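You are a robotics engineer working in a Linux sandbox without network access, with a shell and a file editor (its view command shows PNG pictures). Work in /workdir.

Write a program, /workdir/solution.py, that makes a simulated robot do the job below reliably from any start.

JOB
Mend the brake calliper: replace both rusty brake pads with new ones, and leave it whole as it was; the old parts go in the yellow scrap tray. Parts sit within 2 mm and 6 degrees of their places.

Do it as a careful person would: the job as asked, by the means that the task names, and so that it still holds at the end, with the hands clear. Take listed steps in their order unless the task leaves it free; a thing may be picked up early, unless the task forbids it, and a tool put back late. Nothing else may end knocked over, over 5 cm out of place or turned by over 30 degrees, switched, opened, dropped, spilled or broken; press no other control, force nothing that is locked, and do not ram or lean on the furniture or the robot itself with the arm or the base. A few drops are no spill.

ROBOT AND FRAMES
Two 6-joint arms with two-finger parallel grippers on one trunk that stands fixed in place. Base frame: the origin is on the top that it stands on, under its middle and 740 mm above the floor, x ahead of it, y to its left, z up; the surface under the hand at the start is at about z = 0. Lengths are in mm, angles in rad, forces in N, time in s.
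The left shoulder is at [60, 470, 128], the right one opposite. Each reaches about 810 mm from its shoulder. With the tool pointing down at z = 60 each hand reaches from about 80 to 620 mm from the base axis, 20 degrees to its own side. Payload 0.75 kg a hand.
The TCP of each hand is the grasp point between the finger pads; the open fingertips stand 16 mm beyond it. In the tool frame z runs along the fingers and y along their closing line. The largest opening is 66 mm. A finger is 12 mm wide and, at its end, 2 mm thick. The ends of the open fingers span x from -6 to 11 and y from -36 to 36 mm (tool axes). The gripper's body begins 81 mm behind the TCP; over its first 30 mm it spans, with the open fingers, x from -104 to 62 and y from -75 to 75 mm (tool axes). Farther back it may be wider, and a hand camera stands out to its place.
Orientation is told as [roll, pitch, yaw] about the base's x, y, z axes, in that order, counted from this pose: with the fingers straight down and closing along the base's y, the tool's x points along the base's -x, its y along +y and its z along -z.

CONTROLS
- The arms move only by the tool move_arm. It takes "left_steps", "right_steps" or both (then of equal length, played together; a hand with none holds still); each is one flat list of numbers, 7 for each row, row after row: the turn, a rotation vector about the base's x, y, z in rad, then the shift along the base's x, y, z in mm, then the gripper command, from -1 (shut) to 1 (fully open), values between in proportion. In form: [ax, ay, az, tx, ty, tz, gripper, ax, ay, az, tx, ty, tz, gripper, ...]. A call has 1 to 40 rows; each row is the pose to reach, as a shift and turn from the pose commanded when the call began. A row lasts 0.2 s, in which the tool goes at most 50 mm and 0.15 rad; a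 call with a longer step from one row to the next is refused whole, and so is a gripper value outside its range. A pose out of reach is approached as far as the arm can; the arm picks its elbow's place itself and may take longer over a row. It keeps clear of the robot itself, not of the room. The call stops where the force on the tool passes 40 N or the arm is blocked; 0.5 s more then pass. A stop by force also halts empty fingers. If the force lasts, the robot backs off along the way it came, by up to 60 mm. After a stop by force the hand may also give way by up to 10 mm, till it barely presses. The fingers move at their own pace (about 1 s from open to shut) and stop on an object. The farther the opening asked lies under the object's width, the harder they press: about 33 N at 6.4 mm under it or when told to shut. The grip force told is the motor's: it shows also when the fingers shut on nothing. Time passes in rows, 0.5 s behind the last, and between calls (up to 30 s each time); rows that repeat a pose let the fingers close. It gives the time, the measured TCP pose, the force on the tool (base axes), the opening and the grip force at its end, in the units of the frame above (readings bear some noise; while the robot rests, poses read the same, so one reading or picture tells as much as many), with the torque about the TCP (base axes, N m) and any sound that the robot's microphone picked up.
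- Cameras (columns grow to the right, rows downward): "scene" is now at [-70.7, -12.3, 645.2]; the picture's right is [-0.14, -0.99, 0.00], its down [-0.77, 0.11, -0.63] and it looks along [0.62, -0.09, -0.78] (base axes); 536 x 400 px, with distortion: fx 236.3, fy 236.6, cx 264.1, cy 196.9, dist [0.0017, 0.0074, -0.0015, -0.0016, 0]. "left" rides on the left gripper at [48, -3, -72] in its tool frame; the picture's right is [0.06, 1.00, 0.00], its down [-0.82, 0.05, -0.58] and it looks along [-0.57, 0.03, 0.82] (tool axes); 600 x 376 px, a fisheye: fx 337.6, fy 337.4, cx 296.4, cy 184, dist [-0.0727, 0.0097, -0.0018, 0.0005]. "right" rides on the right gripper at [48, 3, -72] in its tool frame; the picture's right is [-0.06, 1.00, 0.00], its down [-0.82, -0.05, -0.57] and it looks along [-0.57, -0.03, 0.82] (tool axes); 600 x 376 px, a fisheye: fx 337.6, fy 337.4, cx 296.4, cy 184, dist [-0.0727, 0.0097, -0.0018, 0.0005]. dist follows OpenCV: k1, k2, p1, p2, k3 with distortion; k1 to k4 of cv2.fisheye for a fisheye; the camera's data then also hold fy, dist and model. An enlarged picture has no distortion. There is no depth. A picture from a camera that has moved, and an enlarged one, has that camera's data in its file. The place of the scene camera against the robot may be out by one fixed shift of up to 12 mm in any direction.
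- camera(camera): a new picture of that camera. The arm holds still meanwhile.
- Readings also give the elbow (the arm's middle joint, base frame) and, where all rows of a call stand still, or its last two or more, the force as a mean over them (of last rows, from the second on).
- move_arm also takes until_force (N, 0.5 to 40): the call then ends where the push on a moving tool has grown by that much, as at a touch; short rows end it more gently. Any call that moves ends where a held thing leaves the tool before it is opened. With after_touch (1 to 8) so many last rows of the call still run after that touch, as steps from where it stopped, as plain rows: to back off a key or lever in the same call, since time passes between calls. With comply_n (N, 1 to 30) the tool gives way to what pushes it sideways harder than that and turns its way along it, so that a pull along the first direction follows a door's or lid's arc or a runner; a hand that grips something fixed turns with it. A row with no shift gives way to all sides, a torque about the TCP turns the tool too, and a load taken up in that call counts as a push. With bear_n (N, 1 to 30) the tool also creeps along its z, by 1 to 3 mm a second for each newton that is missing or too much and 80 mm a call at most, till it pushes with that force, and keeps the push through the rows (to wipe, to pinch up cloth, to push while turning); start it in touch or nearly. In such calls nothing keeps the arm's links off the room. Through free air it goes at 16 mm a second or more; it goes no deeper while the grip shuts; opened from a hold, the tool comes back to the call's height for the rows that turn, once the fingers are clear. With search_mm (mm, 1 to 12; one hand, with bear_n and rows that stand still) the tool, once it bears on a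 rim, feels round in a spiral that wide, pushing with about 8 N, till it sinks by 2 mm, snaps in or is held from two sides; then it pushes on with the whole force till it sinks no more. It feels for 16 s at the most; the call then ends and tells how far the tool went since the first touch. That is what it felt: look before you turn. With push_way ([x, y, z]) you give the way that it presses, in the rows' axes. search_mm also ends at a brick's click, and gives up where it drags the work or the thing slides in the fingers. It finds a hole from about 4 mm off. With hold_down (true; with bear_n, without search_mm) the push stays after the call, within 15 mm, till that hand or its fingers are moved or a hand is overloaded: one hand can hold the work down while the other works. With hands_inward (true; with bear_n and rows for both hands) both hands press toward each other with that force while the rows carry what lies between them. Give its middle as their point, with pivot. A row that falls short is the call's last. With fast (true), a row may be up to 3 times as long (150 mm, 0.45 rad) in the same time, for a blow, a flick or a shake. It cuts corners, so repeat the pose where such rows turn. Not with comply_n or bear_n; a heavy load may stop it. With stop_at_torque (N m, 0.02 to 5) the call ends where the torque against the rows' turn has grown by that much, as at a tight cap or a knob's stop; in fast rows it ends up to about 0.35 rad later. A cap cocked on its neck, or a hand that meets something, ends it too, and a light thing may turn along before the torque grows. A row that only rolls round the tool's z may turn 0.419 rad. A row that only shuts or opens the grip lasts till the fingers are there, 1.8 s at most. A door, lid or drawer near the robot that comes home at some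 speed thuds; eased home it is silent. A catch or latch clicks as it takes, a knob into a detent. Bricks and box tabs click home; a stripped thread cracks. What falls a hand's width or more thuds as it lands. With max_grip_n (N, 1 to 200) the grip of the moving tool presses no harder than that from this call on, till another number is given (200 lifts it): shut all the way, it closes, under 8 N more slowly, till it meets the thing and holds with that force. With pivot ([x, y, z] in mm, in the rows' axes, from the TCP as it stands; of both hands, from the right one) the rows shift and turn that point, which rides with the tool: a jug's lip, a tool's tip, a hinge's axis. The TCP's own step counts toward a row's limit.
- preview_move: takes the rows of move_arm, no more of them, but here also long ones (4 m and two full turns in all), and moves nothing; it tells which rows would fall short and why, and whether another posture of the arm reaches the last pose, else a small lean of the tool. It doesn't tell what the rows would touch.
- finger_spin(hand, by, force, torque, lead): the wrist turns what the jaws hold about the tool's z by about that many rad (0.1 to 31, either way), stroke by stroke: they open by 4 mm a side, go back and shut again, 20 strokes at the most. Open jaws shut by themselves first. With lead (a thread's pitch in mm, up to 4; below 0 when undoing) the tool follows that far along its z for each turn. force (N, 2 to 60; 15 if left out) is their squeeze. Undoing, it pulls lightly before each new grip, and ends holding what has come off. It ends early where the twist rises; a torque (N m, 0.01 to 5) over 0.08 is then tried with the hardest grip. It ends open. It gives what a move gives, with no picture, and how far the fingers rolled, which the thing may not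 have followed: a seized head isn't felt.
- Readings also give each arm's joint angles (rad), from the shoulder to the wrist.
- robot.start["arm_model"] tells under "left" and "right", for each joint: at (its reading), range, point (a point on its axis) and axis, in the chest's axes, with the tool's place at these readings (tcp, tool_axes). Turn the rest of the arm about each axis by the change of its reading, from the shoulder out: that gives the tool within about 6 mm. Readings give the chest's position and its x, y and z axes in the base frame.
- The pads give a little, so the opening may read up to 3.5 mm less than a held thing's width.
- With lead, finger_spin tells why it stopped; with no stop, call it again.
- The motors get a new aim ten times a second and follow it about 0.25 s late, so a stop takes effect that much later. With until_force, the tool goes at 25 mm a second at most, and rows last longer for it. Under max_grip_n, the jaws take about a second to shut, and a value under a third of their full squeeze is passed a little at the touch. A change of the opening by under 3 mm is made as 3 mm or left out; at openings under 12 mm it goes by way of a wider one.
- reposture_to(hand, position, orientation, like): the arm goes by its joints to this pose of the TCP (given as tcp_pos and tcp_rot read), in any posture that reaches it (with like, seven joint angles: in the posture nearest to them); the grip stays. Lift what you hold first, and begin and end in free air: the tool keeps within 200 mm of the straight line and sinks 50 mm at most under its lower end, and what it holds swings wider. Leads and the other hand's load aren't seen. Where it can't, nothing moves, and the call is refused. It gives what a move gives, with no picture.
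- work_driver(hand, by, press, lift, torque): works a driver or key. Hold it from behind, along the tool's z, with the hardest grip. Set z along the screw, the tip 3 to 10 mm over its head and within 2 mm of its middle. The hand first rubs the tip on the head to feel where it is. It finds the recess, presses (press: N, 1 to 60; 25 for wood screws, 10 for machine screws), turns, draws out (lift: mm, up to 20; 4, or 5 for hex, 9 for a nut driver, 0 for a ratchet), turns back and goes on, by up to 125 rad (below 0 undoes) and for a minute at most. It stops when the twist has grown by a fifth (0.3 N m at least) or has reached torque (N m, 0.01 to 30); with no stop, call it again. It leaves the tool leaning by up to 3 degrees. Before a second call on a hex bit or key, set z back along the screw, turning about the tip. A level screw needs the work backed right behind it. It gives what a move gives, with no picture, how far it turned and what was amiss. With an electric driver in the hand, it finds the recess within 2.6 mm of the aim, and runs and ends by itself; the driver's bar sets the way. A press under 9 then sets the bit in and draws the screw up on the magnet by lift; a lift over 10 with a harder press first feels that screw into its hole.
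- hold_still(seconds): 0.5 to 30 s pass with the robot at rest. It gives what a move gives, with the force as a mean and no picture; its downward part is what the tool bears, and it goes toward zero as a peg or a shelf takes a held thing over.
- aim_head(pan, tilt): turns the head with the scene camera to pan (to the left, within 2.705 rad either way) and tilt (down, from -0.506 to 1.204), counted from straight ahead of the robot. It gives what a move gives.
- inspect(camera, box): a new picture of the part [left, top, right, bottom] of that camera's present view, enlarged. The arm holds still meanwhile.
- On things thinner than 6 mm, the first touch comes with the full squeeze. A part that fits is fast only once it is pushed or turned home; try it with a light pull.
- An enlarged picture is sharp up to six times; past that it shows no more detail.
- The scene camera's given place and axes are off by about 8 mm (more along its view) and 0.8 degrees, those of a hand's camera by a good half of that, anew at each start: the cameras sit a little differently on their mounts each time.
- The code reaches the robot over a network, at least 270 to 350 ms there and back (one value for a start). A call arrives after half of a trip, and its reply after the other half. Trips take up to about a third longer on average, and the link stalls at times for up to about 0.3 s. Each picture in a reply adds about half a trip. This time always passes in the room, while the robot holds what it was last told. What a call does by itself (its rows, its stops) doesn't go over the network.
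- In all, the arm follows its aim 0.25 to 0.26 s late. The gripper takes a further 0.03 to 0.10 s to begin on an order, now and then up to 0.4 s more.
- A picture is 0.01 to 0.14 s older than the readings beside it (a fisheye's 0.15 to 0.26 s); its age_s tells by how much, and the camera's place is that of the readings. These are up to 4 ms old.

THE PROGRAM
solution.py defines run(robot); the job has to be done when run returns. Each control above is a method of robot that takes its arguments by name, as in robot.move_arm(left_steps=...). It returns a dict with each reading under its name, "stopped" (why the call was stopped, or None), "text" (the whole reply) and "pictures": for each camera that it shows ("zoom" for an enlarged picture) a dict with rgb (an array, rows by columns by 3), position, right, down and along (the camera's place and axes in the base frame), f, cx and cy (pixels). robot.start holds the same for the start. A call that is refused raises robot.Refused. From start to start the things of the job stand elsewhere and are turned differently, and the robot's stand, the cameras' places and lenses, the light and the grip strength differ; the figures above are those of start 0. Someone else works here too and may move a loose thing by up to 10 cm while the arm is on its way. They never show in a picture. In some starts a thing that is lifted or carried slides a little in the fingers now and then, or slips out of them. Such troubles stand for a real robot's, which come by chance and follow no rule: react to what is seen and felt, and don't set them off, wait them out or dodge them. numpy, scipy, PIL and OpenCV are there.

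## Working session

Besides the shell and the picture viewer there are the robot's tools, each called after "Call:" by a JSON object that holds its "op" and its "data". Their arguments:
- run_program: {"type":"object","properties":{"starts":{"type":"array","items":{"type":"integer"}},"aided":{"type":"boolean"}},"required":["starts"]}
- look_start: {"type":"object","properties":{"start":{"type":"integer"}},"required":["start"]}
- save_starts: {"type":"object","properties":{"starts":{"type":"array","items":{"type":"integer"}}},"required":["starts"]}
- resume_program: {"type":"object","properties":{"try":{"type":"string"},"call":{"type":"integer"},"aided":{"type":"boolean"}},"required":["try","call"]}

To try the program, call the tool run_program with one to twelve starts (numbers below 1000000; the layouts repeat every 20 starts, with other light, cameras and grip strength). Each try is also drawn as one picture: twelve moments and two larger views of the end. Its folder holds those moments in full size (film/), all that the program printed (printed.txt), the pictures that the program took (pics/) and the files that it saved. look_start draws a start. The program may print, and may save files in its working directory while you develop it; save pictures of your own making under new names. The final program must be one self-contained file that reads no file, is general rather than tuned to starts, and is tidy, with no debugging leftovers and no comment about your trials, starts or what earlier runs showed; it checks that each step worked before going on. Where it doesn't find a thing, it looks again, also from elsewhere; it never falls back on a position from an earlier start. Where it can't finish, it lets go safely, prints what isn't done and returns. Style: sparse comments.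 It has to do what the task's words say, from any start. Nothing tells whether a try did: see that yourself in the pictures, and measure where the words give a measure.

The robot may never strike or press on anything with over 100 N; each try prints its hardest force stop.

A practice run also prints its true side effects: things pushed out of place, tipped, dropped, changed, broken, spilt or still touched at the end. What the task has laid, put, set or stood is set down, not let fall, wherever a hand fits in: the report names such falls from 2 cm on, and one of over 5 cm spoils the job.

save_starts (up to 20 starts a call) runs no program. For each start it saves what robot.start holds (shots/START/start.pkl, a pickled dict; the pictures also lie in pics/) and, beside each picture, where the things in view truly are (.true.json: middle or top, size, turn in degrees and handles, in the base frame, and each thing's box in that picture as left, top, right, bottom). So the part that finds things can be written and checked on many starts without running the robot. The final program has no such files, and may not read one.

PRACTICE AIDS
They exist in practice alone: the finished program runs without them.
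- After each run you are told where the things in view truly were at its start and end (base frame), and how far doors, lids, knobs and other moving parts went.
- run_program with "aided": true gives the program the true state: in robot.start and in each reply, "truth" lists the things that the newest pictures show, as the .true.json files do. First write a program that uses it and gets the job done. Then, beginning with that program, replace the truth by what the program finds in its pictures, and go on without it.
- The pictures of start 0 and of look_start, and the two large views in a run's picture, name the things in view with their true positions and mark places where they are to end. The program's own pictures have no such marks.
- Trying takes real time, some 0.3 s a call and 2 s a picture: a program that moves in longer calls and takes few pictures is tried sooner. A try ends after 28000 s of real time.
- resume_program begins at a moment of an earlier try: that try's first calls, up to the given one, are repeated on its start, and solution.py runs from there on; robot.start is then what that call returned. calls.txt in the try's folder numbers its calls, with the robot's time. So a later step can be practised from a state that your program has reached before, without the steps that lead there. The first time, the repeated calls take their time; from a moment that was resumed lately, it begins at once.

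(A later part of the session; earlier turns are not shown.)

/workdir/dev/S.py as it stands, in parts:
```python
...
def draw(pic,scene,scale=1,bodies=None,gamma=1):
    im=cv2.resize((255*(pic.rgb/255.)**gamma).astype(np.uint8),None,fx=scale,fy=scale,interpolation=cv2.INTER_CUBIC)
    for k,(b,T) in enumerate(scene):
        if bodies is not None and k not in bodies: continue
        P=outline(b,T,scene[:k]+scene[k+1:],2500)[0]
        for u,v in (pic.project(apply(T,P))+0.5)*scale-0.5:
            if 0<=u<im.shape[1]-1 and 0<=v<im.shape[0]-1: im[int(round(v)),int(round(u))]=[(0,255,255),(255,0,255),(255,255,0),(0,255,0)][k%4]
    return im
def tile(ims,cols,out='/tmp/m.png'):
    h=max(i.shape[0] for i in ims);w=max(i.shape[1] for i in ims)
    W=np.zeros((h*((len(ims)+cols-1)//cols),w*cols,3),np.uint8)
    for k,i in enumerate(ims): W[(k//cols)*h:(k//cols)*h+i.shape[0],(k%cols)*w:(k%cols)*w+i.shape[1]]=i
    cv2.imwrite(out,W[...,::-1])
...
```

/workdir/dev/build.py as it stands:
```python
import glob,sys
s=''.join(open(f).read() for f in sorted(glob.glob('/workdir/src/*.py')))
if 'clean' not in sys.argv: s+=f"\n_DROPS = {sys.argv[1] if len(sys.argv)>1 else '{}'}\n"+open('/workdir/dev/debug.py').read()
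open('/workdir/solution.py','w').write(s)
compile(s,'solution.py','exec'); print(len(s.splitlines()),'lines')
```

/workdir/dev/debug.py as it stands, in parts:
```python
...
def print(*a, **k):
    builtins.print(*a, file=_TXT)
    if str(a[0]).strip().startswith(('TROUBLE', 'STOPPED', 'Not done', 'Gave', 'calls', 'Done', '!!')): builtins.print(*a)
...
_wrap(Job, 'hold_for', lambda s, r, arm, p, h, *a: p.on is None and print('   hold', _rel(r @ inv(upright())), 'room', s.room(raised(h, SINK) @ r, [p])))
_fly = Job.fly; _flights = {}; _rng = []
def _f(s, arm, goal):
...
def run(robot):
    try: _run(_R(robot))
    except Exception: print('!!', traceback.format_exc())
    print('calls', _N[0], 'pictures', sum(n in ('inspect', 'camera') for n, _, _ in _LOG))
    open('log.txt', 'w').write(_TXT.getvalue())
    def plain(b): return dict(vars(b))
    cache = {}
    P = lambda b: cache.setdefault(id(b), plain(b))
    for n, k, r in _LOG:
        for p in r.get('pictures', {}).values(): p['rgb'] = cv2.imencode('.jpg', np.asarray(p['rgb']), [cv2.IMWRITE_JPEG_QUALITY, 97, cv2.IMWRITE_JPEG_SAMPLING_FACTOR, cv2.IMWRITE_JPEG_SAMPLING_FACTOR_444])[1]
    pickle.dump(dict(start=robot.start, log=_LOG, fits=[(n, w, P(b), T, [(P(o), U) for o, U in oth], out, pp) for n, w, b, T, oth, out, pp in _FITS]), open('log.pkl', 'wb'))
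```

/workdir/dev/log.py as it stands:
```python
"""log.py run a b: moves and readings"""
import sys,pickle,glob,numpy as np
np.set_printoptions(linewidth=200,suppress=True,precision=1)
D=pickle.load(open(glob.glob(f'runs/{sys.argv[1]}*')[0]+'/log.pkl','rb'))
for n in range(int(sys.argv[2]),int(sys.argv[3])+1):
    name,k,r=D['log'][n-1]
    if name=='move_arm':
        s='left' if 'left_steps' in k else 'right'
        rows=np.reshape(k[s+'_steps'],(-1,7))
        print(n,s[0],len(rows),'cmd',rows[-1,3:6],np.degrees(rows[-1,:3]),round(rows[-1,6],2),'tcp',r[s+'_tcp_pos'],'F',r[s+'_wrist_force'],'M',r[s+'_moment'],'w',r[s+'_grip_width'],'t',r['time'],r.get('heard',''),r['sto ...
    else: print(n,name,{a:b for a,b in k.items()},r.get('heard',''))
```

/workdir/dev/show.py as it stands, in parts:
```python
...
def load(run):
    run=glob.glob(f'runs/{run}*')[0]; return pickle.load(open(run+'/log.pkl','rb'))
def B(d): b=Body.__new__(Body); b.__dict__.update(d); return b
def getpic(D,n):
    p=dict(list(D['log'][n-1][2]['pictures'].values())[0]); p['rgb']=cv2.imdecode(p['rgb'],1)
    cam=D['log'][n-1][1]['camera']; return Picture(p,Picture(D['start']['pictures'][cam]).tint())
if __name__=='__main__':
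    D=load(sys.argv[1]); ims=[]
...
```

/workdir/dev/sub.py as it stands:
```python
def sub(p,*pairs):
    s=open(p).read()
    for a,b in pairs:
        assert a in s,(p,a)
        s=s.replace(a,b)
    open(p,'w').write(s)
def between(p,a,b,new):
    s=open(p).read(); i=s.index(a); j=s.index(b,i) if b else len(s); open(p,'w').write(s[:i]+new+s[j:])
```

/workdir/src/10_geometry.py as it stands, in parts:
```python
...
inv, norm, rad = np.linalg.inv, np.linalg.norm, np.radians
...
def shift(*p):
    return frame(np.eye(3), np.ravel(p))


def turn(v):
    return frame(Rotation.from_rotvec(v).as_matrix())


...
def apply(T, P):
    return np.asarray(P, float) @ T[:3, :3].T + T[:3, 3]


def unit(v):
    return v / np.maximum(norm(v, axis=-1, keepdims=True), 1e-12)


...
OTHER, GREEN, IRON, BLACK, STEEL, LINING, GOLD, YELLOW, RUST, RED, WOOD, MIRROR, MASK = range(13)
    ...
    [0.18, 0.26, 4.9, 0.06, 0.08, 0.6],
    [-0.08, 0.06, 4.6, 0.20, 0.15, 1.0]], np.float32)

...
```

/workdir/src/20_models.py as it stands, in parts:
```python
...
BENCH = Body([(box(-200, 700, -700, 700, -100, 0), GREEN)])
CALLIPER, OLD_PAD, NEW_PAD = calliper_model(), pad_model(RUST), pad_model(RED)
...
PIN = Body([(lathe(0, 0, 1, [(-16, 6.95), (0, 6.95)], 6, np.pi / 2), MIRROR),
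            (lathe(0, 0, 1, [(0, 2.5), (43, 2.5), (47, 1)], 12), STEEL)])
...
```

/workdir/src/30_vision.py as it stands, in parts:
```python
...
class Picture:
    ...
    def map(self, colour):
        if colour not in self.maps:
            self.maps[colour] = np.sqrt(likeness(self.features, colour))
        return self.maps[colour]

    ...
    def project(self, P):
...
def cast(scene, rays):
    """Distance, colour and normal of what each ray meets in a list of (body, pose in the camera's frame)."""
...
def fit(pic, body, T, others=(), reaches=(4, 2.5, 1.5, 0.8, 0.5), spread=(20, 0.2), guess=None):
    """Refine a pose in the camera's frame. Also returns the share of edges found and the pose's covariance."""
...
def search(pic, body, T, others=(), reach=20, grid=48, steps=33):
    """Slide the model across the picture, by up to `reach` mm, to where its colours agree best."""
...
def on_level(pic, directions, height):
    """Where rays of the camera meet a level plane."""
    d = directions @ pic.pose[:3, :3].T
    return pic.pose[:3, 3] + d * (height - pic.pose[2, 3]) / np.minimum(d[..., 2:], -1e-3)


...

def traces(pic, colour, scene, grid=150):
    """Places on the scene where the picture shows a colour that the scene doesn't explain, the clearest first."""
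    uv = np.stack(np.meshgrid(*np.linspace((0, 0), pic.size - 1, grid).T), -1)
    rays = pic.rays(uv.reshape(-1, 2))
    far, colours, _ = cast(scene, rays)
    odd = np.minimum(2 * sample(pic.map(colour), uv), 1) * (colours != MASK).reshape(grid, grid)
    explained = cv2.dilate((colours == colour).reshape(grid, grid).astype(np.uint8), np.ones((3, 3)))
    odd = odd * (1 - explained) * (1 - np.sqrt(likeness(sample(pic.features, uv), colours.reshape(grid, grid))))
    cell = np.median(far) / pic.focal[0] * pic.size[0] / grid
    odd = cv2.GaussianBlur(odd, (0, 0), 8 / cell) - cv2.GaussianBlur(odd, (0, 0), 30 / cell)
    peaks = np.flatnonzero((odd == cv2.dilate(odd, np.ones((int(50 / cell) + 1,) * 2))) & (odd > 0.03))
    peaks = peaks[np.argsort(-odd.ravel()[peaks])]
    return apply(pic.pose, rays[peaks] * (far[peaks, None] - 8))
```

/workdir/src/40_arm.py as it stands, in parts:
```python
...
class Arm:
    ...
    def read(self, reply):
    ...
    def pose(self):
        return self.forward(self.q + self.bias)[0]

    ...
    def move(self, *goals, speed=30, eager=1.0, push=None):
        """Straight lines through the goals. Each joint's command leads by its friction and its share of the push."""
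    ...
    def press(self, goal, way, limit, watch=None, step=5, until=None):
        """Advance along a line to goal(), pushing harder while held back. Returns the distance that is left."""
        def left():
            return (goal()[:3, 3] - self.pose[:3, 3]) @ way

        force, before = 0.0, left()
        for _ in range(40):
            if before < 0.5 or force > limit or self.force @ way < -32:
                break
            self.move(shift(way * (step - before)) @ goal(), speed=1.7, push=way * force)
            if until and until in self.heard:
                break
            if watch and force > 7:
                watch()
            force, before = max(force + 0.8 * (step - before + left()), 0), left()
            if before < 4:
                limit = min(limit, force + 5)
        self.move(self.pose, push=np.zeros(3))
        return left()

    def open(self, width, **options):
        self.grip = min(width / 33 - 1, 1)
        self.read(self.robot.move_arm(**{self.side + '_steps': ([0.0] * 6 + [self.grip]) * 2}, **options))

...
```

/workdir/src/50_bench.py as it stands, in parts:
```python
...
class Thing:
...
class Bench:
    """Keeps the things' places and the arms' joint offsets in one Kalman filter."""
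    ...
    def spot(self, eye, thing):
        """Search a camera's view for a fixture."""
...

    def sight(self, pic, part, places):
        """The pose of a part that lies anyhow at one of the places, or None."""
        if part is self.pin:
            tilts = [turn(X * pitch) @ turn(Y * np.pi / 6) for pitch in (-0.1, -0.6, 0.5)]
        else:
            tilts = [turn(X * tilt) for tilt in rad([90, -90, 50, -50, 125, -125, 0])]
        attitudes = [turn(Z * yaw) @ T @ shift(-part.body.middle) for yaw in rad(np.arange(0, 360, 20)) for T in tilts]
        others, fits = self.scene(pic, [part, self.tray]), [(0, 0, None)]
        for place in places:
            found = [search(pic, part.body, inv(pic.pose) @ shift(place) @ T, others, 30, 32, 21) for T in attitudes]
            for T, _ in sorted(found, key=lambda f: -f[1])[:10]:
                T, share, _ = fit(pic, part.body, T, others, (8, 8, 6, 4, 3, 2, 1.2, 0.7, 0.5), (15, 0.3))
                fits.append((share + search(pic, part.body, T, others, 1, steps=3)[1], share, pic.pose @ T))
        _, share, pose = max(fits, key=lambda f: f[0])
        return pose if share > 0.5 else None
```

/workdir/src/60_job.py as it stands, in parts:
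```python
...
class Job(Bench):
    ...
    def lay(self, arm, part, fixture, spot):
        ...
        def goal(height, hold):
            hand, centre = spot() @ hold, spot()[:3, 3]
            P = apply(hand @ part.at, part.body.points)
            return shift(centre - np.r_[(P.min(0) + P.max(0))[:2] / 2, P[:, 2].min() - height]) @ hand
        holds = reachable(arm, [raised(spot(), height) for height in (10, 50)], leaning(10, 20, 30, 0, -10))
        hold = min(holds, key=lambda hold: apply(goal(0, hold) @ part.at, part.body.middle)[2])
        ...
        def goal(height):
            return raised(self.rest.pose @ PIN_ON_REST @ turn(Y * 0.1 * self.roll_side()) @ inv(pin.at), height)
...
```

```bash
cd /workdir && python3 - <<'E'
import sys; sys.path.insert(0,'dev')
from sub import *
sub('src/10_geometry.py',("    [-0.08, 0.06, 4.6, 0.20, 0.15, 1.0]], np.float32)","    [-0.08, 0.06, 4.6, 0.20, 0.15, 1.0],\n    [0, 0, 0, 1, 1, 1]], np.float32)"))
sub('dev/debug.py',("_fly = Job.fly;","""_SIGHTS = []
_mo = Bench.scene
def _sc(s, pic, without=()):
    r = _mo(s, pic, without)
    if sys._getframe(1).f_code.co_name in ('make_out', 'hiding_places'): _SIGHTS.append((_N[0], sys._getframe(1).f_locals['part'].name, pic.pose.copy(), r))
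    return r
Bench.scene = _sc
_fly = Job.fly;"""),
("log=_LOG, fits=","log=_LOG, sights=[(n, w, pp, [(P(o), U) for o, U in oth]) for n, w, pp, oth in _SIGHTS], fits="))
E
python3 dev/build.py; tail -22 runs/015_start57/log.txt | head -12; python3 dev/show.py 015_start57 2 0.6 127r,119
```

```text
1356 lines
    self.persist(self.scrap, pad)
    ~~~~~~~~~~~~^^^^^^^^^^^^^^^^^
  File "solution.py", line 1216, in persist
    return step(*args)
  File "solution.py", line 1298, in g
    r = f(s, *a, **k)
  File "solution.py", line 1150, in scrap
    if not self.make_out(arm, pad, tray.pose[:3, 3]) or pad.on is not tray:
           ~~~~~~~~~~~~~^^^^^^^^^^^^^^^^^^^^^^^^^^^^
  File "solution.py", line 1298, in g
    r = f(s, *a, **k)
  File "solution.py", line 919, in make_out
```

View /tmp/m.png

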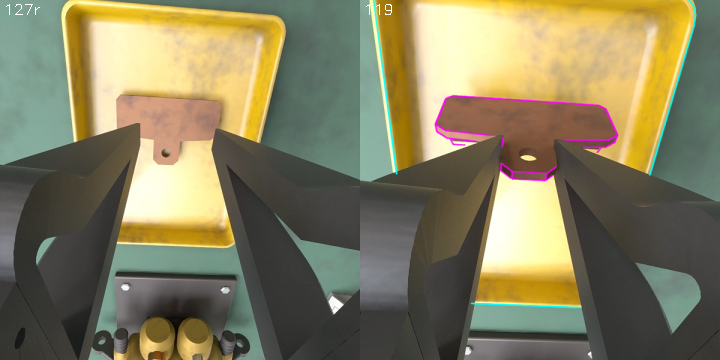

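```bash
cd /workdir && python3 - <<'E'
import sys; sys.path.insert(0,'dev')
from sub import *
sub('src/60_job.py',("""            hand, centre = spot() @ hold, spot()[:3, 3]
            P = apply(hand @ part.at, part.body.points)
            return shift(centre - np.r_[(P.min(0) + P.max(0))[:2] / 2, P[:, 2].min() - height]) @ hand
""","""            T = spot() @ hold @ part.at
            toppled = T[:2, 3] + 25 * unit(T[:2, 2])
            return shift(spot()[:3, 3] - np.r_[toppled, apply(T, part.body.points)[:, 2].min() - height]) @ spot() @ hold
"""))
E
cat > dev/t27.py <<'E'
from show import *
D=load('015_start57'); pic=getpic(D,127)
f=[f for f in D['fits'] if f[0]==127][-1]; pic.pose=f[6]
others=[(B(o),U) for o,U in f[4]]
class Fake(Bench):
    def __init__(s): s.pin=None; s.tray=None
    def scene(s,pic,without=()): return others
t=time.time(); pl=traces(pic,RUST,[*others,(BENCH,inv(pic.pose))]); print(pl,time.time()-t)
part=Thing('p',OLD_PAD,RUST); T=Fake().sight(pic,part,pl[:1]); print(T,time.time()-t)
E
python3 dev/t27.py
```

```text
[[300.64 264.44   7.77]
 [325.15 311.8    7.64]
 [221.96 310.97   7.68]
 [245.77  46.65  60.1 ]
 [332.55 171.14   6.32]
 [302.66  49.58  21.62]
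 [346.84  47.79  59.46]] 0.026157140731811523
[[ -1.     0.02  -0.   277.57]
 [ -0.    -0.08  -1.   279.16]
 [ -0.02  -1.     0.08  12.59]
 [  0.     0.     0.     1.  ]] 3.922945737838745
```

```bash
cd /workdir && python3 dev/build.py
```

```text
1356 lines
```

Call:
{"op": "run_program", "data": {"starts": [57]}}

```text
start 57: the program ran to its end; ended at 515 s after 381 calls; force stops 0; side effects: none; picture: runs/016_start57/film.png
truly, at the start (base frame, mm): new brake pad middle [310.0, -196.0, 31.0], turned 114.0 degrees; new brake pad middle [329.0, -239.0, 31.0], turned -66.0 degrees; pad pin middle [295.0, 23.0, 81.0], turned -90.0 degrees; rusty brake pad middle [295.0, 36.0, 66.0], turned 90.0 degrees; rusty brake pad middle [295.0, 24.0, 66.0], turned -90.0 degrees; yellow scrap tray top [275.0, 250.0, 4.0], turned -90.0 degrees; pad stand middle [319.0, -218.0, 10.0], turned -66.0 degrees; pin rest middle [225.0, -156.0, 7.0], turned -90.0 degrees; leaflet middle [549.0, -134.0, 133.0], turned -95.0 degrees; scrap tray middle [275.0, 250.0, 14.0], turned -90.0 degrees; slide guide middle [373.0, -500.0, 9.0], turned 0.0 degrees; roller weight middle [304.0, -516.0, 16.0], turned -180.0 degrees; roller weight middle [246.0, -516.0, 16.0], turned 0.0 degrees; roller weight middle [304.0, -560.0, 16.0], turned -180.0 degrees; slide guide middle [373.0, -550.0, 9.0], turned 0.0 degrees; roller weight middle [246.0, -560.0, 16.0], turned 0.0 degrees
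truly, at the end (base frame, mm): new brake pad middle [294.0, 36.0, 65.0], turned 90.0 degrees; new brake pad middle [295.0, 24.0, 66.0], turned -90.0 degrees; pad pin middle [295.0, 23.0, 81.0], turned 8.0 degrees; rusty brake pad middle [273.0, 265.0, 8.0], turned -92.0 degrees; rusty brake pad middle [277.0, 223.0, 10.0], turned -90.0 degrees; yellow scrap tray top [275.0, 250.0, 4.0], turned -90.0 degrees; roller weight middle [246.0, -516.0, 16.0], turned 0.0 degrees; roller weight middle [304.0, -516.0, 16.0], turned -180.0 degrees; roller weight middle [246.0, -560.0, 16.0], turned 0.0 degrees; roller weight middle [304.0, -560.0, 16.0], turned -180.0 degrees; roller board middle [275.0, -560.0, 4.0], turned -90.0 degrees; slide guide middle [373.0, -500.0, 9.0], turned 0.0 degrees; roller weight middle [246.0, -604.0, 16.0], turned 0.0 degrees; scrap tray middle [275.0, 250.0, 14.0], turned -90.0 degrees; roller weight middle [304.0, -604.0, 16.0], turned -180.0 degrees; slide guide middle [373.0, -550.0, 9.0], turned 0.0 degrees
Done.
calls 381 pictures 114
```

```bash
cd /workdir && grep -n -E "^==|make_out|TROUBLE|SOUND" runs/016_start57/log.txt | cut -c1-220; grep "pad pin" runs/016_start57/log.txt | sed -n '1,2p;$p' | cut -c1-200; tail -5 runs/016_start57/log.txt | cut -c1-200
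```

```text
9:== remove_pin 12
36:   SOUND 54 pop
60:== scrap 85
80:== lay 117
90: 129 make_out left rusty pad [278.5 234.2   0.5] True [277.  281.7  14.7] [  -0.6 -123.7  130.2] scrap tray 0.99 0.99 0.41 0.99 0.99 0.99 0.99 0.46 0.11 0.11 0.99 0.99 0.45 0.41 0.99 0.99 0.99 0.99 0.15 0.10 0.18 0.14
91:== scrap 129
112:== lay 155
123: 167 make_out left rusty pad [274.8 241.8  -2.9] True [275.5 191.7  11.8] [-84.7   0.6   0.4] scrap tray 0.13 0.35 0.19 0.18 1.00 0.25 0.18 0.01 0.21 0.45 0.18 0.34 1.00 1.00 0.00 0.34 0.15 0.17 0.45 0.10 0.23 0.18 0
124:== fit_pad 167
163:== fit_pad 231
200:== fit_pin 293
243:== push_pin 356
253:   SOUND 373 snap
259:== withdraw 379
   16 pad pin 0.88 0.80 0.93 at [  0.  -22.4  81. ] [ 0.  -0.1 -0. ]
   20 pad pin 0.89 0.80 0.92 at [  0.  -22.5  81. ] [-0.   0.5 -0. ]
   379 pad pin 0.79 0.83 0.98 at [  0.  -23.2  81.6] [-0.9 -2.7  0.2]
 378 r calliper True 0.63 tip [  0.8 -35.7 106.9] F [-3.7 -7.6 -1.3] w 26.0
   379 pad pin 0.79 0.83 0.98 at [  0.  -23.2  81.6] [-0.9 -2.7  0.2]
== withdraw 379
Done.
calls 381 pictures 114
```

```bash
cd /workdir && sed -n 215,258p runs/016_start57/log.txt | cut -c1-170
```

```text
     327 push [ 0.  0. -0.] went [0.1 5.2 0.7] err [0.6 0.2 0.6] F [-0.8 -3.1  0.2] w 12.4
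     328 push [ 0.  0. -0.] went [-0.2  4.4 -0.8] err [ 0.4 -0.6 -0.2] F [-1.8 -7.1 -0.2] w 12.4
     329 push [ 0.   0.5 -0. ] went [0.1 5.4 0.3] err [0.5 0.4 0.2] F [-2.2 -7.1 -0.2] w 12.4
     330 push [ 0.   0.2 -0. ] went [ 0.6  5.4 -0.6] err [ 1.   0.4 -0.4] F [-2.7 -7.2 -0.7] w 12.4
     331 push [0. 0. 0.] went [-0.   0.  -0.1] err [-0.   0.  -0.1] F [-2.3 -5.7  0. ] w 12.4
 332 r calliper True 0.71 tip [  1.2 -64.1  77.8] F [-2.3 -5.7  0. ] w 12.4
   333 pad pin 0.84 0.84 0.83 at [  0.9 -53.4  80.2] [-0.  -0.1 -0. ] in hand [ 1.  10.9  0.2] [-10.7  30.6  -2.7]
     334 push [ 0.  0. -0.] went [-0.5  3.3  0.4] err [ 0.5 -1.7 -0.3] F [ -3.  -10.5   0. ] w 12.4
     335 push [ 0.   1.4 -0. ] went [ 0.6  1.7 -1. ] err [ 1.  -3.3 -1.3] F [ -3.2 -13.8   1.1] w 12.4
     336 push [ 0.  4. -0.] went [ 0.   3.2 -0. ] err [ 1.1 -1.8 -1.3] F [-0.4 -9.   0.1] w 12.4
     337 push [ 0.   5.4 -0. ] went [-0.1  2.5  0.2] err [ 1.  -2.5 -1.2] F [ -3.2 -18.    0.6] w 12.4
     338 push [ 0.   7.4 -0. ] went [ 0.4  0.9 -0.7] err [ 1.4 -4.1 -1.8] F [ -4.1 -22.7   1.6] w 12.4
   339 pad pin 0.80 0.81 0.80 at [  1.5 -42.   79. ] [-0.8 -1.3 -0.5] in hand [ 1.  10.7  0.2] [-10.7  29.4  -2.6]
     340 push [ 0.  10.9 -0.1] went [-0.3  0.3 -0.3] err [ 1.2 -4.7 -2.1] F [ -4.1 -24.8   0.4] w 12.4
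   341 pad pin 0.77 0.77 0.77 at [  1.3 -41.5  78.7] [-0.8 -0.2 -0.4] in hand [ 1.  10.9  0.2] [-10.7  29.3  -2.6]
     342 push [ 0.1 14.5 -0.1] went [-0.1  2.2 -0.1] err [ 1.1 -2.8 -2.2] F [ -3.7 -28.5   0.8] w 12.4
   343 pad pin 0.82 0.82 0.81 at [  1.2 -40.7  78.7] [-0.7 -0.9 -0.3] in hand [1.  9.5 0.4] [-10.7  28.5  -2.5]
     344 push [ 0.1 17.9 -0.1] went [-1.1  5.1  0.9] err [ 0.1  0.1 -1.3] F [ -0.2 -23.6   0. ] w 12.4
   345 pad pin 0.84 0.86 0.84 at [  0.1 -36.8  79.7] [-0.2 -2.6 -0.3] in hand [1.  8.3 0.7] [-10.7  26.1  -2.2]
     346 push [ 0.1 18.8 -0.1] went [-0.9  8.2  1.8] err [-0.7  3.2  0.5] F [ -0.4 -24.8  -2.5] w 10.8
   347 pad pin 0.30 0.29 0.08 0.85 at [ -0.8 -33.   81.5] [  0.3 -26.3   0.2] in hand [1.  4.  1.5] [-10.9   0.6   0.2]
     348 push [ 0.1 19.7 -0.1] went [-0.8  6.3 -1. ] err [-0.5  1.3 -0.6] F [ -7.5 -33.3  -1.3] w 10.8
   349 pad pin 0.88 0.79 0.86 at [ -0.6 -26.7  80.3] [-0.9 -2.   0.2] in hand [1.  4.  1.5] [-10.9   0.2   0.2]
     350 push [0. 0. 0.] went [ 0.3  0.1 -0.2] err [ 0.3  0.1 -0.2] F [-4.2 -5.7  0.1] w 10.8
 351 r calliper True 0.68 tip [ -0.9 -29.4  79.5] F [-4.2 -5.7  0.1] w 10.8
   352 pad pin 0.88 0.78 0.86 at [  0.  -25.7  81.6] [-0.9 -2.1  0.2] in hand [1.  4.  1.5] [-10.9   0.1   0.2]
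 355 r calliper True 0.66 tip [  2.  -28.3 104. ] F [ 0.8  0.  -3.3] w 22.8
   356 pad pin 0.85 0.78 0.86 at [  0.  -25.8  81.6] [-0.9 -1.8  0.2]
== push_pin 356
 359 r calliper True 0.69 tip [  0.7 -53.5 103.3] F [0.3 0.8 2.9] w 0.0
 363 r calliper True 0.70 tip [ -0.  -54.7  75.5] F [-4.3 -6.8  0.1] w 0.0
 366 r calliper True 0.72 tip [  0.7 -53.8  76.5] F [-0.2 -1.6 -1.3] w 0.0
     367 push [ 0.  0. -0.] went [-1.1  4.2 -1.1] err [-0.4 -0.8 -1.6] F [-3.5 -7.  -0.7] w 0.0
     368 push [ 0.   0.7 -0. ] went [ 1.3  1.1 -1.8] err [ 0.8 -3.9 -3.3] F [ -5.1 -12.6  -0.5] w 0.0
     369 push [ 0.   3.8 -0. ] went [ 0.7 -0.  -0.3] err [ 1.5 -5.  -3.6] F [ -4.5 -16.6   0.1] w 0.0
     370 push [ 0.   7.8 -0. ] went [ 0.   0.1 -0.1] err [ 1.6 -4.9 -3.7] F [ -3.6 -18.1   0. ] w 0.0
     371 push [ 0.  11.7 -0.1] went [-0.1  0.1 -0. ] err [ 1.5 -4.9 -3.7] F [ -6.  -24.9  -0.9] w 0.0
     372 push [ 0.  15.7 -0.1] went [0.  0.2 0.1] err [ 1.5 -4.8 -3.6] F [ -4.3 -25.8   0. ] w 0.0
   SOUND 373 snap
     373 push [ 0.1 19.5 -0.1] went [-1.4  2.9  0.1] err [ 0.1 -2.1 -3.5] F [ -1.8 -28.5  -1.9] w 0.0
     374 push [ 0.1 21.1 -0.1] went [ 0.4  0.1 -0.1] err [ 0.5 -4.9 -3.6] F [ -4.5 -33.9   0.6] w 0.0
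     375 push [0. 0. 0.] went [-0.3 -0.2 -1.9] err [-0.3 -0.2 -1.9] F [2.9 1.6 1.4] w 0.0
 378 r calliper True 0.63 tip [  0.8 -35.7 106.9] F [-3.7 -7.6 -1.3] w 26.0
   379 pad pin 0.79 0.83 0.98 at [  0.  -23.2  81.6] [-0.9 -2.7  0.2]
```

```bash
cd /workdir && python3 - <<'E'
import sys; sys.path.insert(0,'dev')
from sub import *
sub('src/40_arm.py',("        force, before = 0.0, left()\n","        force, before, trim = 0.0, left(), np.zeros(3)\n"),
("""            self.move(shift(way * (step - before)) @ goal(), speed=1.7, push=way * force)
""","""            aim = shift(way * (step - before)) @ goal()
            self.move(shift(trim) @ aim, speed=1.7, push=way * force)
            miss = (aim - self.pose)[:3, 3]
            trim = np.clip(trim + 0.4 * (miss - way * (miss @ way)), -2.5, 2.5)
"""))
E
python3 dev/build.py "{'new pad':(1,),'rusty pad':(1,),'pad pin':(1,)}"
```

```text
1359 lines
```

Call:
{"op": "run_program", "data": {"starts": [57]}}

```text
start 57: the program ran to its end; ended at 505 s after 301 calls; force stops 0; side effects: none; picture: runs/017_start57/film.png
truly, at the start (base frame, mm): new brake pad middle [310.0, -196.0, 31.0], turned 114.0 degrees; new brake pad middle [329.0, -239.0, 31.0], turned -66.0 degrees; pad pin middle [295.0, 23.0, 81.0], turned -90.0 degrees; rusty brake pad middle [295.0, 36.0, 66.0], turned 90.0 degrees; rusty brake pad middle [295.0, 24.0, 66.0], turned -90.0 degrees; yellow scrap tray top [275.0, 250.0, 4.0], turned -90.0 degrees; pad stand middle [319.0, -218.0, 10.0], turned -66.0 degrees; pin rest middle [225.0, -156.0, 7.0], turned -90.0 degrees; leaflet middle [549.0, -134.0, 133.0], turned -95.0 degrees; scrap tray middle [275.0, 250.0, 14.0], turned -90.0 degrees; slide guide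 middle [373.0, -500.0, 9.0], turned 0.0 degrees; roller weight middle [304.0, -516.0, 16.0], turned -180.0 degrees; roller weight middle [246.0, -516.0, 16.0], turned 0.0 degrees; roller weight middle [304.0, -560.0, 16.0], turned -180.0 degrees; slide guide middle [373.0, -550.0, 9.0], turned 0.0 degrees; roller weight middle [246.0, -560.0, 16.0], turned 0.0 degrees
truly, at the end (base frame, mm): new brake pad middle [331.0, -140.0, 4.0], turned -42.0 degrees; new brake pad middle [333.0, -226.0, 31.0], turned -70.0 degrees; pad pin middle [283.0, -61.0, 5.0], turned 66.0 degrees; rusty brake pad middle [276.0, 261.0, 8.0], turned 118.0 degrees; rusty brake pad middle [290.0, 234.0, 11.0], turned -91.0 degrees; yellow scrap tray top [275.0, 250.0, 4.0], turned -90.0 degrees; roller weight middle [246.0, -516.0, 16.0], turned 0.0 degrees; roller weight middle [304.0, -516.0, 16.0], turned -180.0 degrees; roller weight middle [246.0, -560.0, 16.0], turned 0.0 degrees; roller weight middle [304.0, -560.0, 16.0], turned -180.0 degrees; roller board middle [275.0, -560.0, 4.0], turned -90.0 degrees; slide guide middle [373.0, -500.0, 9.0], turned 0.0 degrees; scrap tray middle [275.0, 250.0, 14.0], turned -90.0 degrees; roller weight middle [246.0, -604.0, 16.0], turned 0.0 degrees; roller weight middle [304.0, -604.0, 16.0], turned -180.0 degrees; slide guide middle [373.0, -550.0, 9.0], turned 0.0 degrees
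!! forced drop pad pin 60 0.53 [ 271.9 -113.6  140.5]
   TROUBLE 60 the held thing left the tool 
!! forced drop rusty pad 102 -0.07 [299.6  35.4 142.8]
   TROUBLE 102 the held thing left the tool 
   TROUBLE 142 the rusty pad is not where it was 0.93 0.39 0.39 0.39 0.08 0.22 0.14 0.11 0.13 0.22 0.09 0.16
   TROUBLE 193 the rusty pad is not where it was 0.76 0.41 0.41 0.41 0.41 0.22 0.41 0.29 0.10 0.38 0.11 0.23
   TROUBLE 200 the rusty pad is not where it was 0.64 0.40 0.40 0.40 0.23 0.20 0.40 0.36 0.10 0.29 0.10 0.21
!! forced drop new pad 246 0.31 [ 310.6 -124.1  137.4]
   TROUBLE 246 the held thing left the tool 
   TROUBLE 261 the right hand met something 
   TROUBLE 270 the right hand met something 
   TROUBLE 282 the right hand met something 
   TROUBLE 291 the right hand met something 
   TROUBLE 299 the right hand met something 
   TROUBLE 299 the right hand met something 
Gave up: the right hand met something
Not done: new pads into the calliper, pin back home
calls 301 pictures 91
```

```bash
cd /workdir && grep -n -E "^==|make_out|TROUBLE|hold " runs/017_start57/log.txt | cut -c1-200 | head -40; awk '/forced drop new/{f=1} f' runs/017_start57/log.txt | sed -n 4,22p | cut -c1-170; python3 dev/log.py 017_start57 257 261 | cut -c1-190;  python3 dev/show.py 017_start57 4 0.5 65,107,122,142,193,200,251,258
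```

```text
9:== remove_pin 12
46:   TROUBLE 60 the held thing left the tool 
47:== recover 60
48:== remove_pin 63
50: 65 make_out right pad pin [272.4 -87.5   0. ] False  None 0.34 0.24 0.38 0.27 0.36 0.23 0.18 0.27 0.38 0.22 0.10 0.12 0.00 0.00 0.00 0.00 0.20 0.00 0.22 0.00 0.39 0.50 0.38 0.16 0.26 0.41 0.16 0.3
52: 68 make_out left pad pin [272.4 -87.5   0. ] False  None 0.44 0.19 0.29 0.18 0.17 0.45 0.16 0.26 0.30 0.14 0.12 0.16 0.28 0.16 0.41 0.30 0.11 0.17 0.12 0.41 0.39 0.33 0.21 0.36 0.26 0.34 0.25 0.25
53: 73 make_out right pad pin [320.7 -68.2   6.8] True [309.9 -76.3  17.6] [-34.   25.   62.4] None 0.12 0.35 0.29 0.45 0.07 0.52 0.17 0.58 0.22 0.19 0.67 0.36 0.61 0.38 0.37 0.26 0.37 0.28 0.24 0.36 
54:== scrap 73
75:== lay 99
77:   TROUBLE 102 the held thing left the tool 
78:== recover 102
79:== scrap 105
81: 107 make_out left rusty pad [300.   33.7   0. ] True [298.4  34.1  63.2] [ -3.4  21.3 173.5] None 0.21 0.27 0.28 0.33 0.32 0.24 0.20 0.17 0.18 0.13 0.16 0.68 0.23 0.08 0.49 0.17 0.12 0.31 0.11 0.3
82:   hold [0. 0. 0.] [10.  0.  0.] room 11.286373312328465
99:== lay 133
107:   TROUBLE 142 the rusty pad is not where it was 0.93 0.39 0.39 0.39 0.08 0.22 0.14 0.11 0.13 0.22 0.09 0.16
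108:== recover 142
109:== scrap 145
110:== lay 145
121: 157 make_out left rusty pad [279.  229.6   1.3] True [280.1 232.1   3.1] [   1.3 -112.2 -140.2] scrap tray 0.52 0.46 0.33 0.32 0.47 0.09 0.52 0.12 0.52 0.33 0.08 0.12 0.04 0.07 0.01 0.02 0.01 0.0
122:== scrap 157
142:== lay 182
152:   TROUBLE 193 the rusty pad is not where it was 0.76 0.41 0.41 0.41 0.41 0.22 0.41 0.29 0.10 0.38 0.11 0.23
153:== recover 193
154:== scrap 196
155:== lay 196
159:   TROUBLE 200 the rusty pad is not where it was 0.64 0.40 0.40 0.40 0.23 0.20 0.40 0.36 0.10 0.29 0.10 0.21
160:== recover 200
161:== scrap 203
162:== lay 203
180: 222 make_out left rusty pad [294.3 220.4  -6.9] True [300.8 199.1  22.4] [-84.   -6.1   5.8] scrap tray 0.12 0.26 0.12 0.20 0.13 0.22 0.02 0.13 0.24 0.20 0.11 0.28 0.26 0.17 0.01 0.87 0.88 0.07 1
181:== fit_pad 222
198:   TROUBLE 246 the held thing left the tool 
199:== recover 246
200:== fit_pad 250
201: 252 make_out right new pad [ 311.7 -125.3    0. ] True [ 314.4 -139.4    9.8] [ -40.8  106.  -103.2] None 0.78 0.78 0.35 0.35 0.78 0.13 0.13 0.11 0.78 0.11 0.78 0.78 0.78 0.78 0.28 0.78 0.17 0.35
202:   hold [0. 0. 0.] [ 24.9  -2.5 -11.3] room -1.424111065415146
206:   TROUBLE 261 the right hand met something 
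207:== recover 261
208:== fit_pad 264
== fit_pad 250
 252 make_out right new pad [ 311.7 -125.3    0. ] True [ 314.4 -139.4    9.8] [ -40.8  106.  -103.2] None 0.78 0.78 0.35 0.35 0.78 0.13 0.13 0.11 0.78 0.11 0.78 0.78 0.7
   hold [0. 0. 0.] [ 24.9  -2.5 -11.3] room -1.424111065415146
   254 new pad 0.94 at [ 311.9 -138.4    7.7] [ -38.4  104.3 -103.5]
   258 new pad 0.82 at [ 312.3 -137.8    8.9] [ -38.4  103.6 -103.1]
   260 new pad 0.82 at [ 312.  -137.7    9.2] [ -38.8  103.3 -102.9]
   TROUBLE 261 the right hand met something 
== recover 261
== fit_pad 264
   hold [0. 0. 0.] [30.  0.  0.] room -1.596661027216932
   266 new pad 0.91 at [ 312.7 -136.4    8.5] [ -41.5  101.5 -100.9]
   269 new pad 0.78 at [ 312.6 -136.5    9.2] [ -41.7  101.1 -100.9]
   TROUBLE 270 the right hand met something 
== recover 270
== fit_pad 273
   hold [0. 0. 0.] [-19.9  -2.   11.3] room -1.3573680334090046
   275 new pad 0.61 at [ 314.2 -135.5    9.3] [-39.5 102.  -99.8]
   279 new pad 0.99 at [ 315.4 -133.2    9.6] [ -42.2  100.8 -100.6]
   281 new pad 0.99 at [ 315.7 -132.9    9.7] [ -42.5  100.6 -100.7]
257 r 1 cmd [-0.4  2.1  0.6] [ 0.1 -0.1  0.2] 0.0 tcp [340.7, -167.3, 43.3] F [-1.6, -5.3, 7.0] M [-0.23, 0.18, 0.14] w 33.2 t 431.2  
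258 inspect {'camera': 'right', 'box': [173, 0, 413, 240]} 
259 r 1 cmd [-0.2  1.5  1.6] [ 0.2 -0.2  1. ] 0.0 tcp [340.2, -165.4, 43.6] F [-4.0, -4.9, 4.4] M [-0.1, -0.06, -0.02] w 33.2 t 432.9  
260 inspect {'camera': 'right', 'box': [169, 0, 414, 244]} 
261 r 3 cmd [ -3.8  -2.3 -16.9] [-0.5  0.6  0.4] 0.0 tcp [340.4, -162.2, 43.0] F [-1.6, -6.3, 22.7] M [-0.48, 0.49, 0.15] w 33.6 t 434.9  Traceback (most recent call last):
  File "/workdir/dev/show.py", line 12, in <module>
    n=int(a.rstrip('r')); pic=getpic(D,n); im=(255*(pic.rgb/255.)**0.8).astype(np.uint8)
                              ~~~~~~^^^^^
  File "/workdir/dev/show.py", line 7, in getpic
    p=dict(list(D['log'][n-1][2]['pictures'].values())[0]); p['rgb']=cv2.imdecode(p['rgb'],1)
           ~~~~~~~~~~~~~~~~~~~~~~~~~~~~~~~~~~~~~~~~~~~^^^
IndexError: list index out of range
```

View /tmp/m.png

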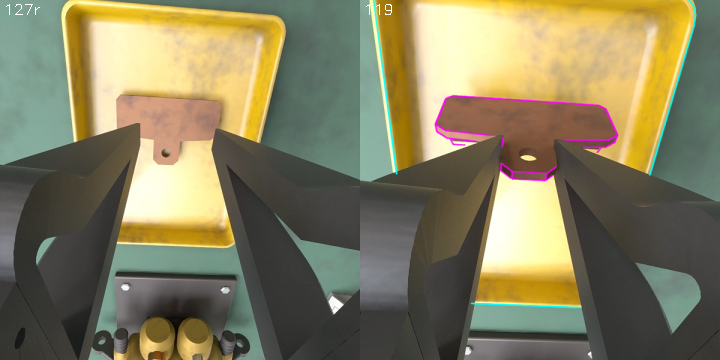

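```bash
cd /workdir && python3 dev/show.py 017_start57 4 0.5 65r,73,107,142,193,252,260,281
```

```text
(no output)
```

View /tmp/m.png

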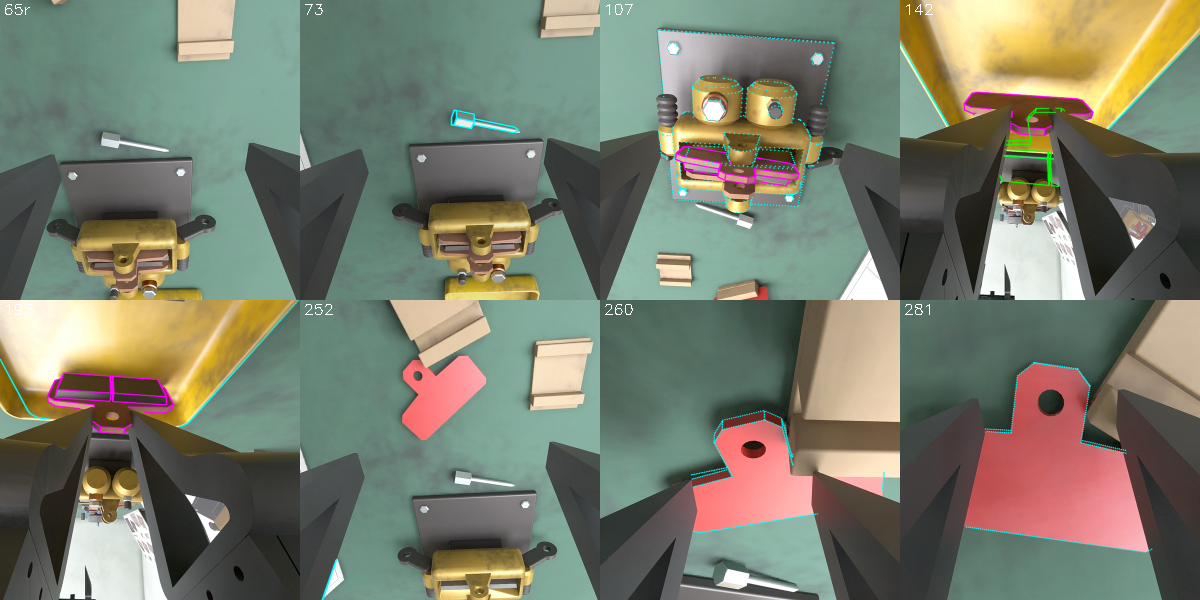

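```bash
cd /workdir && cat > dev/sights.py <<'E'
"""sights.py RUN[,RUN] [name]: rerun traces+sight on the logged make_out pictures"""
from show import *
class Fake(Bench):
    def __init__(s,others): s.pin=Thing('pad pin',PIN,STEEL); s.tray=None; s.others=others
    def scene(s,pic,without=()): return s.others
def cases(runs,name=''):
    for pat in runs.split(','):
      for run in sorted(glob.glob(f'runs/{pat}*')):
        D=pickle.load(open(run+'/log.pkl','rb')); seen=set()
        for n,w,pp,oth in D.get('sights',[]):
            if name not in w or n in seen or D['log'][n-1][1]['camera']=='scene': continue
            seen.add(n); pic=getpic(D,n); pic.pose=pp; F=Fake([(B(o),U) for o,U in oth])
            part=F.pin if 'pin' in w else Thing(w,OLD_PAD,RUST) if 'rust' in w else Thing(w,NEW_PAD,RED)
            yield run[5:],n,pic,F,part
if __name__=='__main__':
    ims=[]
    for run,n,pic,F,part in cases(sys.argv[1],*sys.argv[2:3]):
        t=time.time(); pl=traces(pic,part.colour,[*F.others,(BENCH,inv(pic.pose))])
        T=F.sight(pic,part,pl[:3]); print(run,n,part.name,len(pl),None if T is None else T[:3,3],round(time.time()-t))
        im=draw(pic,[(part.body,inv(pic.pose)@T)] if T is not None else [])
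        for k,(u,v) in enumerate(pic.project(apply(inv(pic.pose),pl[:4])) if len(pl) else []): cv2.putText(im,str(k),(int(u)-6,int(v)+6),0,0.8,(255,0,255),2)
        im=cv2.resize(im,None,fx=.5,fy=.5,interpolation=cv2.INTER_AREA); cv2.putText(im,f'{run[-2:]}:{n}',(3,14),0,0.5,(255,255,255)); ims.append(im)
    tile(ims,4)
E
python3 dev/sights.py 017 pin
```

```text
017_start57 65 pad pin 12 None 6
017_start57 68 pad pin 14 None 6
017_start57 73 pad pin 11 [309.89 -76.35  17.88] 6
```

View /tmp/m.png

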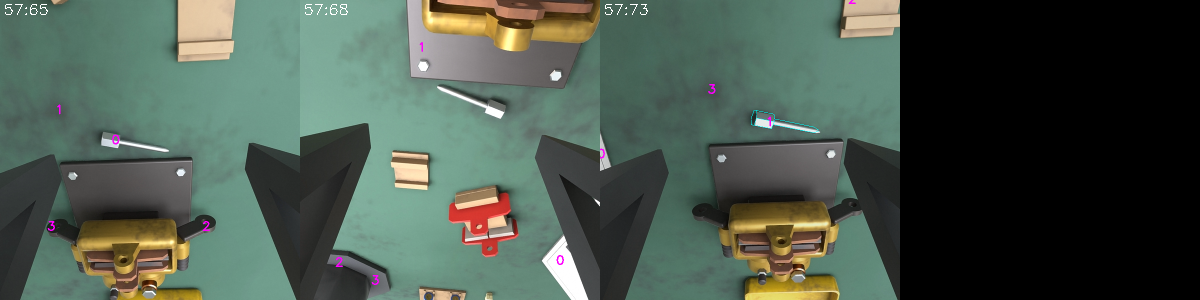

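```bash
cd /workdir && python3 - <<'E'
import sys; sys.path.insert(0,'dev')
from sub import *
s=open('src/30_vision.py').read(); s=s[:s.index('def traces')]+'''def traces(pic, colour, scene, grid=150):
    """Places on the scene that show a colour out of place, the clearest first. The picture's colour maps are
    left showing only what the scene doesn't explain."""
    rays = pic.rays(np.stack(np.meshgrid(*np.linspace((0, 0), pic.size - 1, grid).T), -1).reshape(-1, 2))
    far, colours, _ = cast([*scene, (BENCH, inv(pic.pose))], rays)
    expected = cv2.resize(colours.reshape(grid, grid).astype(np.uint8), pic.size, interpolation=cv2.INTER_NEAREST)
    explained = np.zeros(expected.shape, np.float32)
    for c in np.unique(expected):
        there = cv2.dilate(np.uint8(expected == c), np.ones((9, 9)))
        explained = np.maximum(explained, there * (1 if c == MASK else np.minimum(1.5 * pic.map(c), 1)))
    for c in range(MASK):
        pic.maps[c] = np.minimum(2 * pic.map(c), 1) * (1 - explained)
    odd = cv2.resize(pic.map(colour), (grid, grid), interpolation=cv2.INTER_AREA)
    cell = np.median(far) / pic.focal[0] * pic.size[0] / grid
    odd = cv2.GaussianBlur(odd, (0, 0), 10 / cell) - cv2.GaussianBlur(odd, (0, 0), 40 / cell)
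    peaks = np.flatnonzero((odd == cv2.dilate(odd, np.ones((int(50 / cell) + 1,) * 2))) & (odd > 0.03))
    peaks = peaks[np.argsort(-odd.ravel()[peaks])]
    return apply(pic.pose, rays[peaks] * (far[peaks, None] - 6))


'''
open('src/30_vision.py','w').write(s)
between('src/50_bench.py','    def sight(',None,'''    def sight(self, pic, part, place):
        """The pose of a part that lies anyhow near a place, or None."""
        if part is self.pin:
            step, spread, tilts = 10, (4, 0.1), [turn(X * a) @ turn(Y * np.pi / 6) for a in (-0.05, -0.5, 0.3)]
        else:
            step, spread, tilts = 20, (15, 0.3), [turn(X * a) for a in rad([90, -90, 50, -50, 125, -125, 0])]
        attitudes = [turn(Z * yaw) @ T @ shift(-part.body.middle) for yaw in rad(np.arange(0, 360, step)) for T in tilts]
        others, fits = self.scene(pic, [part, self.tray]), [(0, 0, None)]
        for trace in [p for p in traces(pic, part.colour, others) if norm((p - place)[:2]) < 110][:3]:
            found = [search(pic, part.body, inv(pic.pose) @ shift(trace) @ T, others, 30, 32, 25) for T in attitudes]
            for T, _ in sorted(found, key=lambda f: -f[1])[:10]:
                T, share, _ = fit(pic, part.body, T, others, (8, 6, 4, 3, 2, 1.2, 0.7, 0.5)[step < 20:], spread)
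                fits.append((share + search(pic, part.body, T, others, 1, steps=3)[1], share, pic.pose @ T))
        score, share, pose = max(fits, key=lambda f: f[0])
        print('sight', sorted([(round(f[0], 2), round(f[1], 2)) for f in fits])[::-1][:3])
        return pose if share > 0.5 else None


''')
sub('dev/sights.py',("pl=traces(pic,part.colour,[*F.others,(BENCH,inv(pic.pose))])","pl=traces(pic,part.colour,F.others); pic.maps={}"),("F.sight(pic,part,pl[:3])","F.sight(pic,part,on_level(pic,Z,15))"))
E
sed -i 's/^def getpic(D,n):/np.set_printoptions(legacy="1.25")\ndef getpic(D,n):/' dev/show.py; python3 dev/sights.py 017
```

```text
sight [(1.33, 0.69), (1.28, 0.65), (1.27, 0.63)]
017_start57 65 pad pin 6 [308.57 -70.16   6.06] 10
sight [(1.32, 0.64), (1.32, 0.64), (1.31, 0.63)]
017_start57 68 pad pin 10 [295.71 -70.57   6.37] 9
sight [(1.26, 0.64), (1.2, 0.63), (1.2, 0.6)]
017_start57 73 pad pin 6 [308.11 -70.67   4.43] 9
sight [(0.83, 0.49), (0.82, 0.49), (0.49, 0.27)]
017_start57 107 rusty pad 2 None 8
sight [(0.18, 0.11), (0.16, 0.14), (0.16, 0.11)]
017_start57 157 rusty pad 4 None 3
sight [(0.2, 0.13), (0.17, 0.13), (0.11, 0.13)]
017_start57 222 rusty pad 6 None 4
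sight [(1.59, 0.79), (1.59, 0.79), (1.58, 0.78)]
017_start57 252 new pad 1 [ 314.43 -139.37    9.88] 4
```

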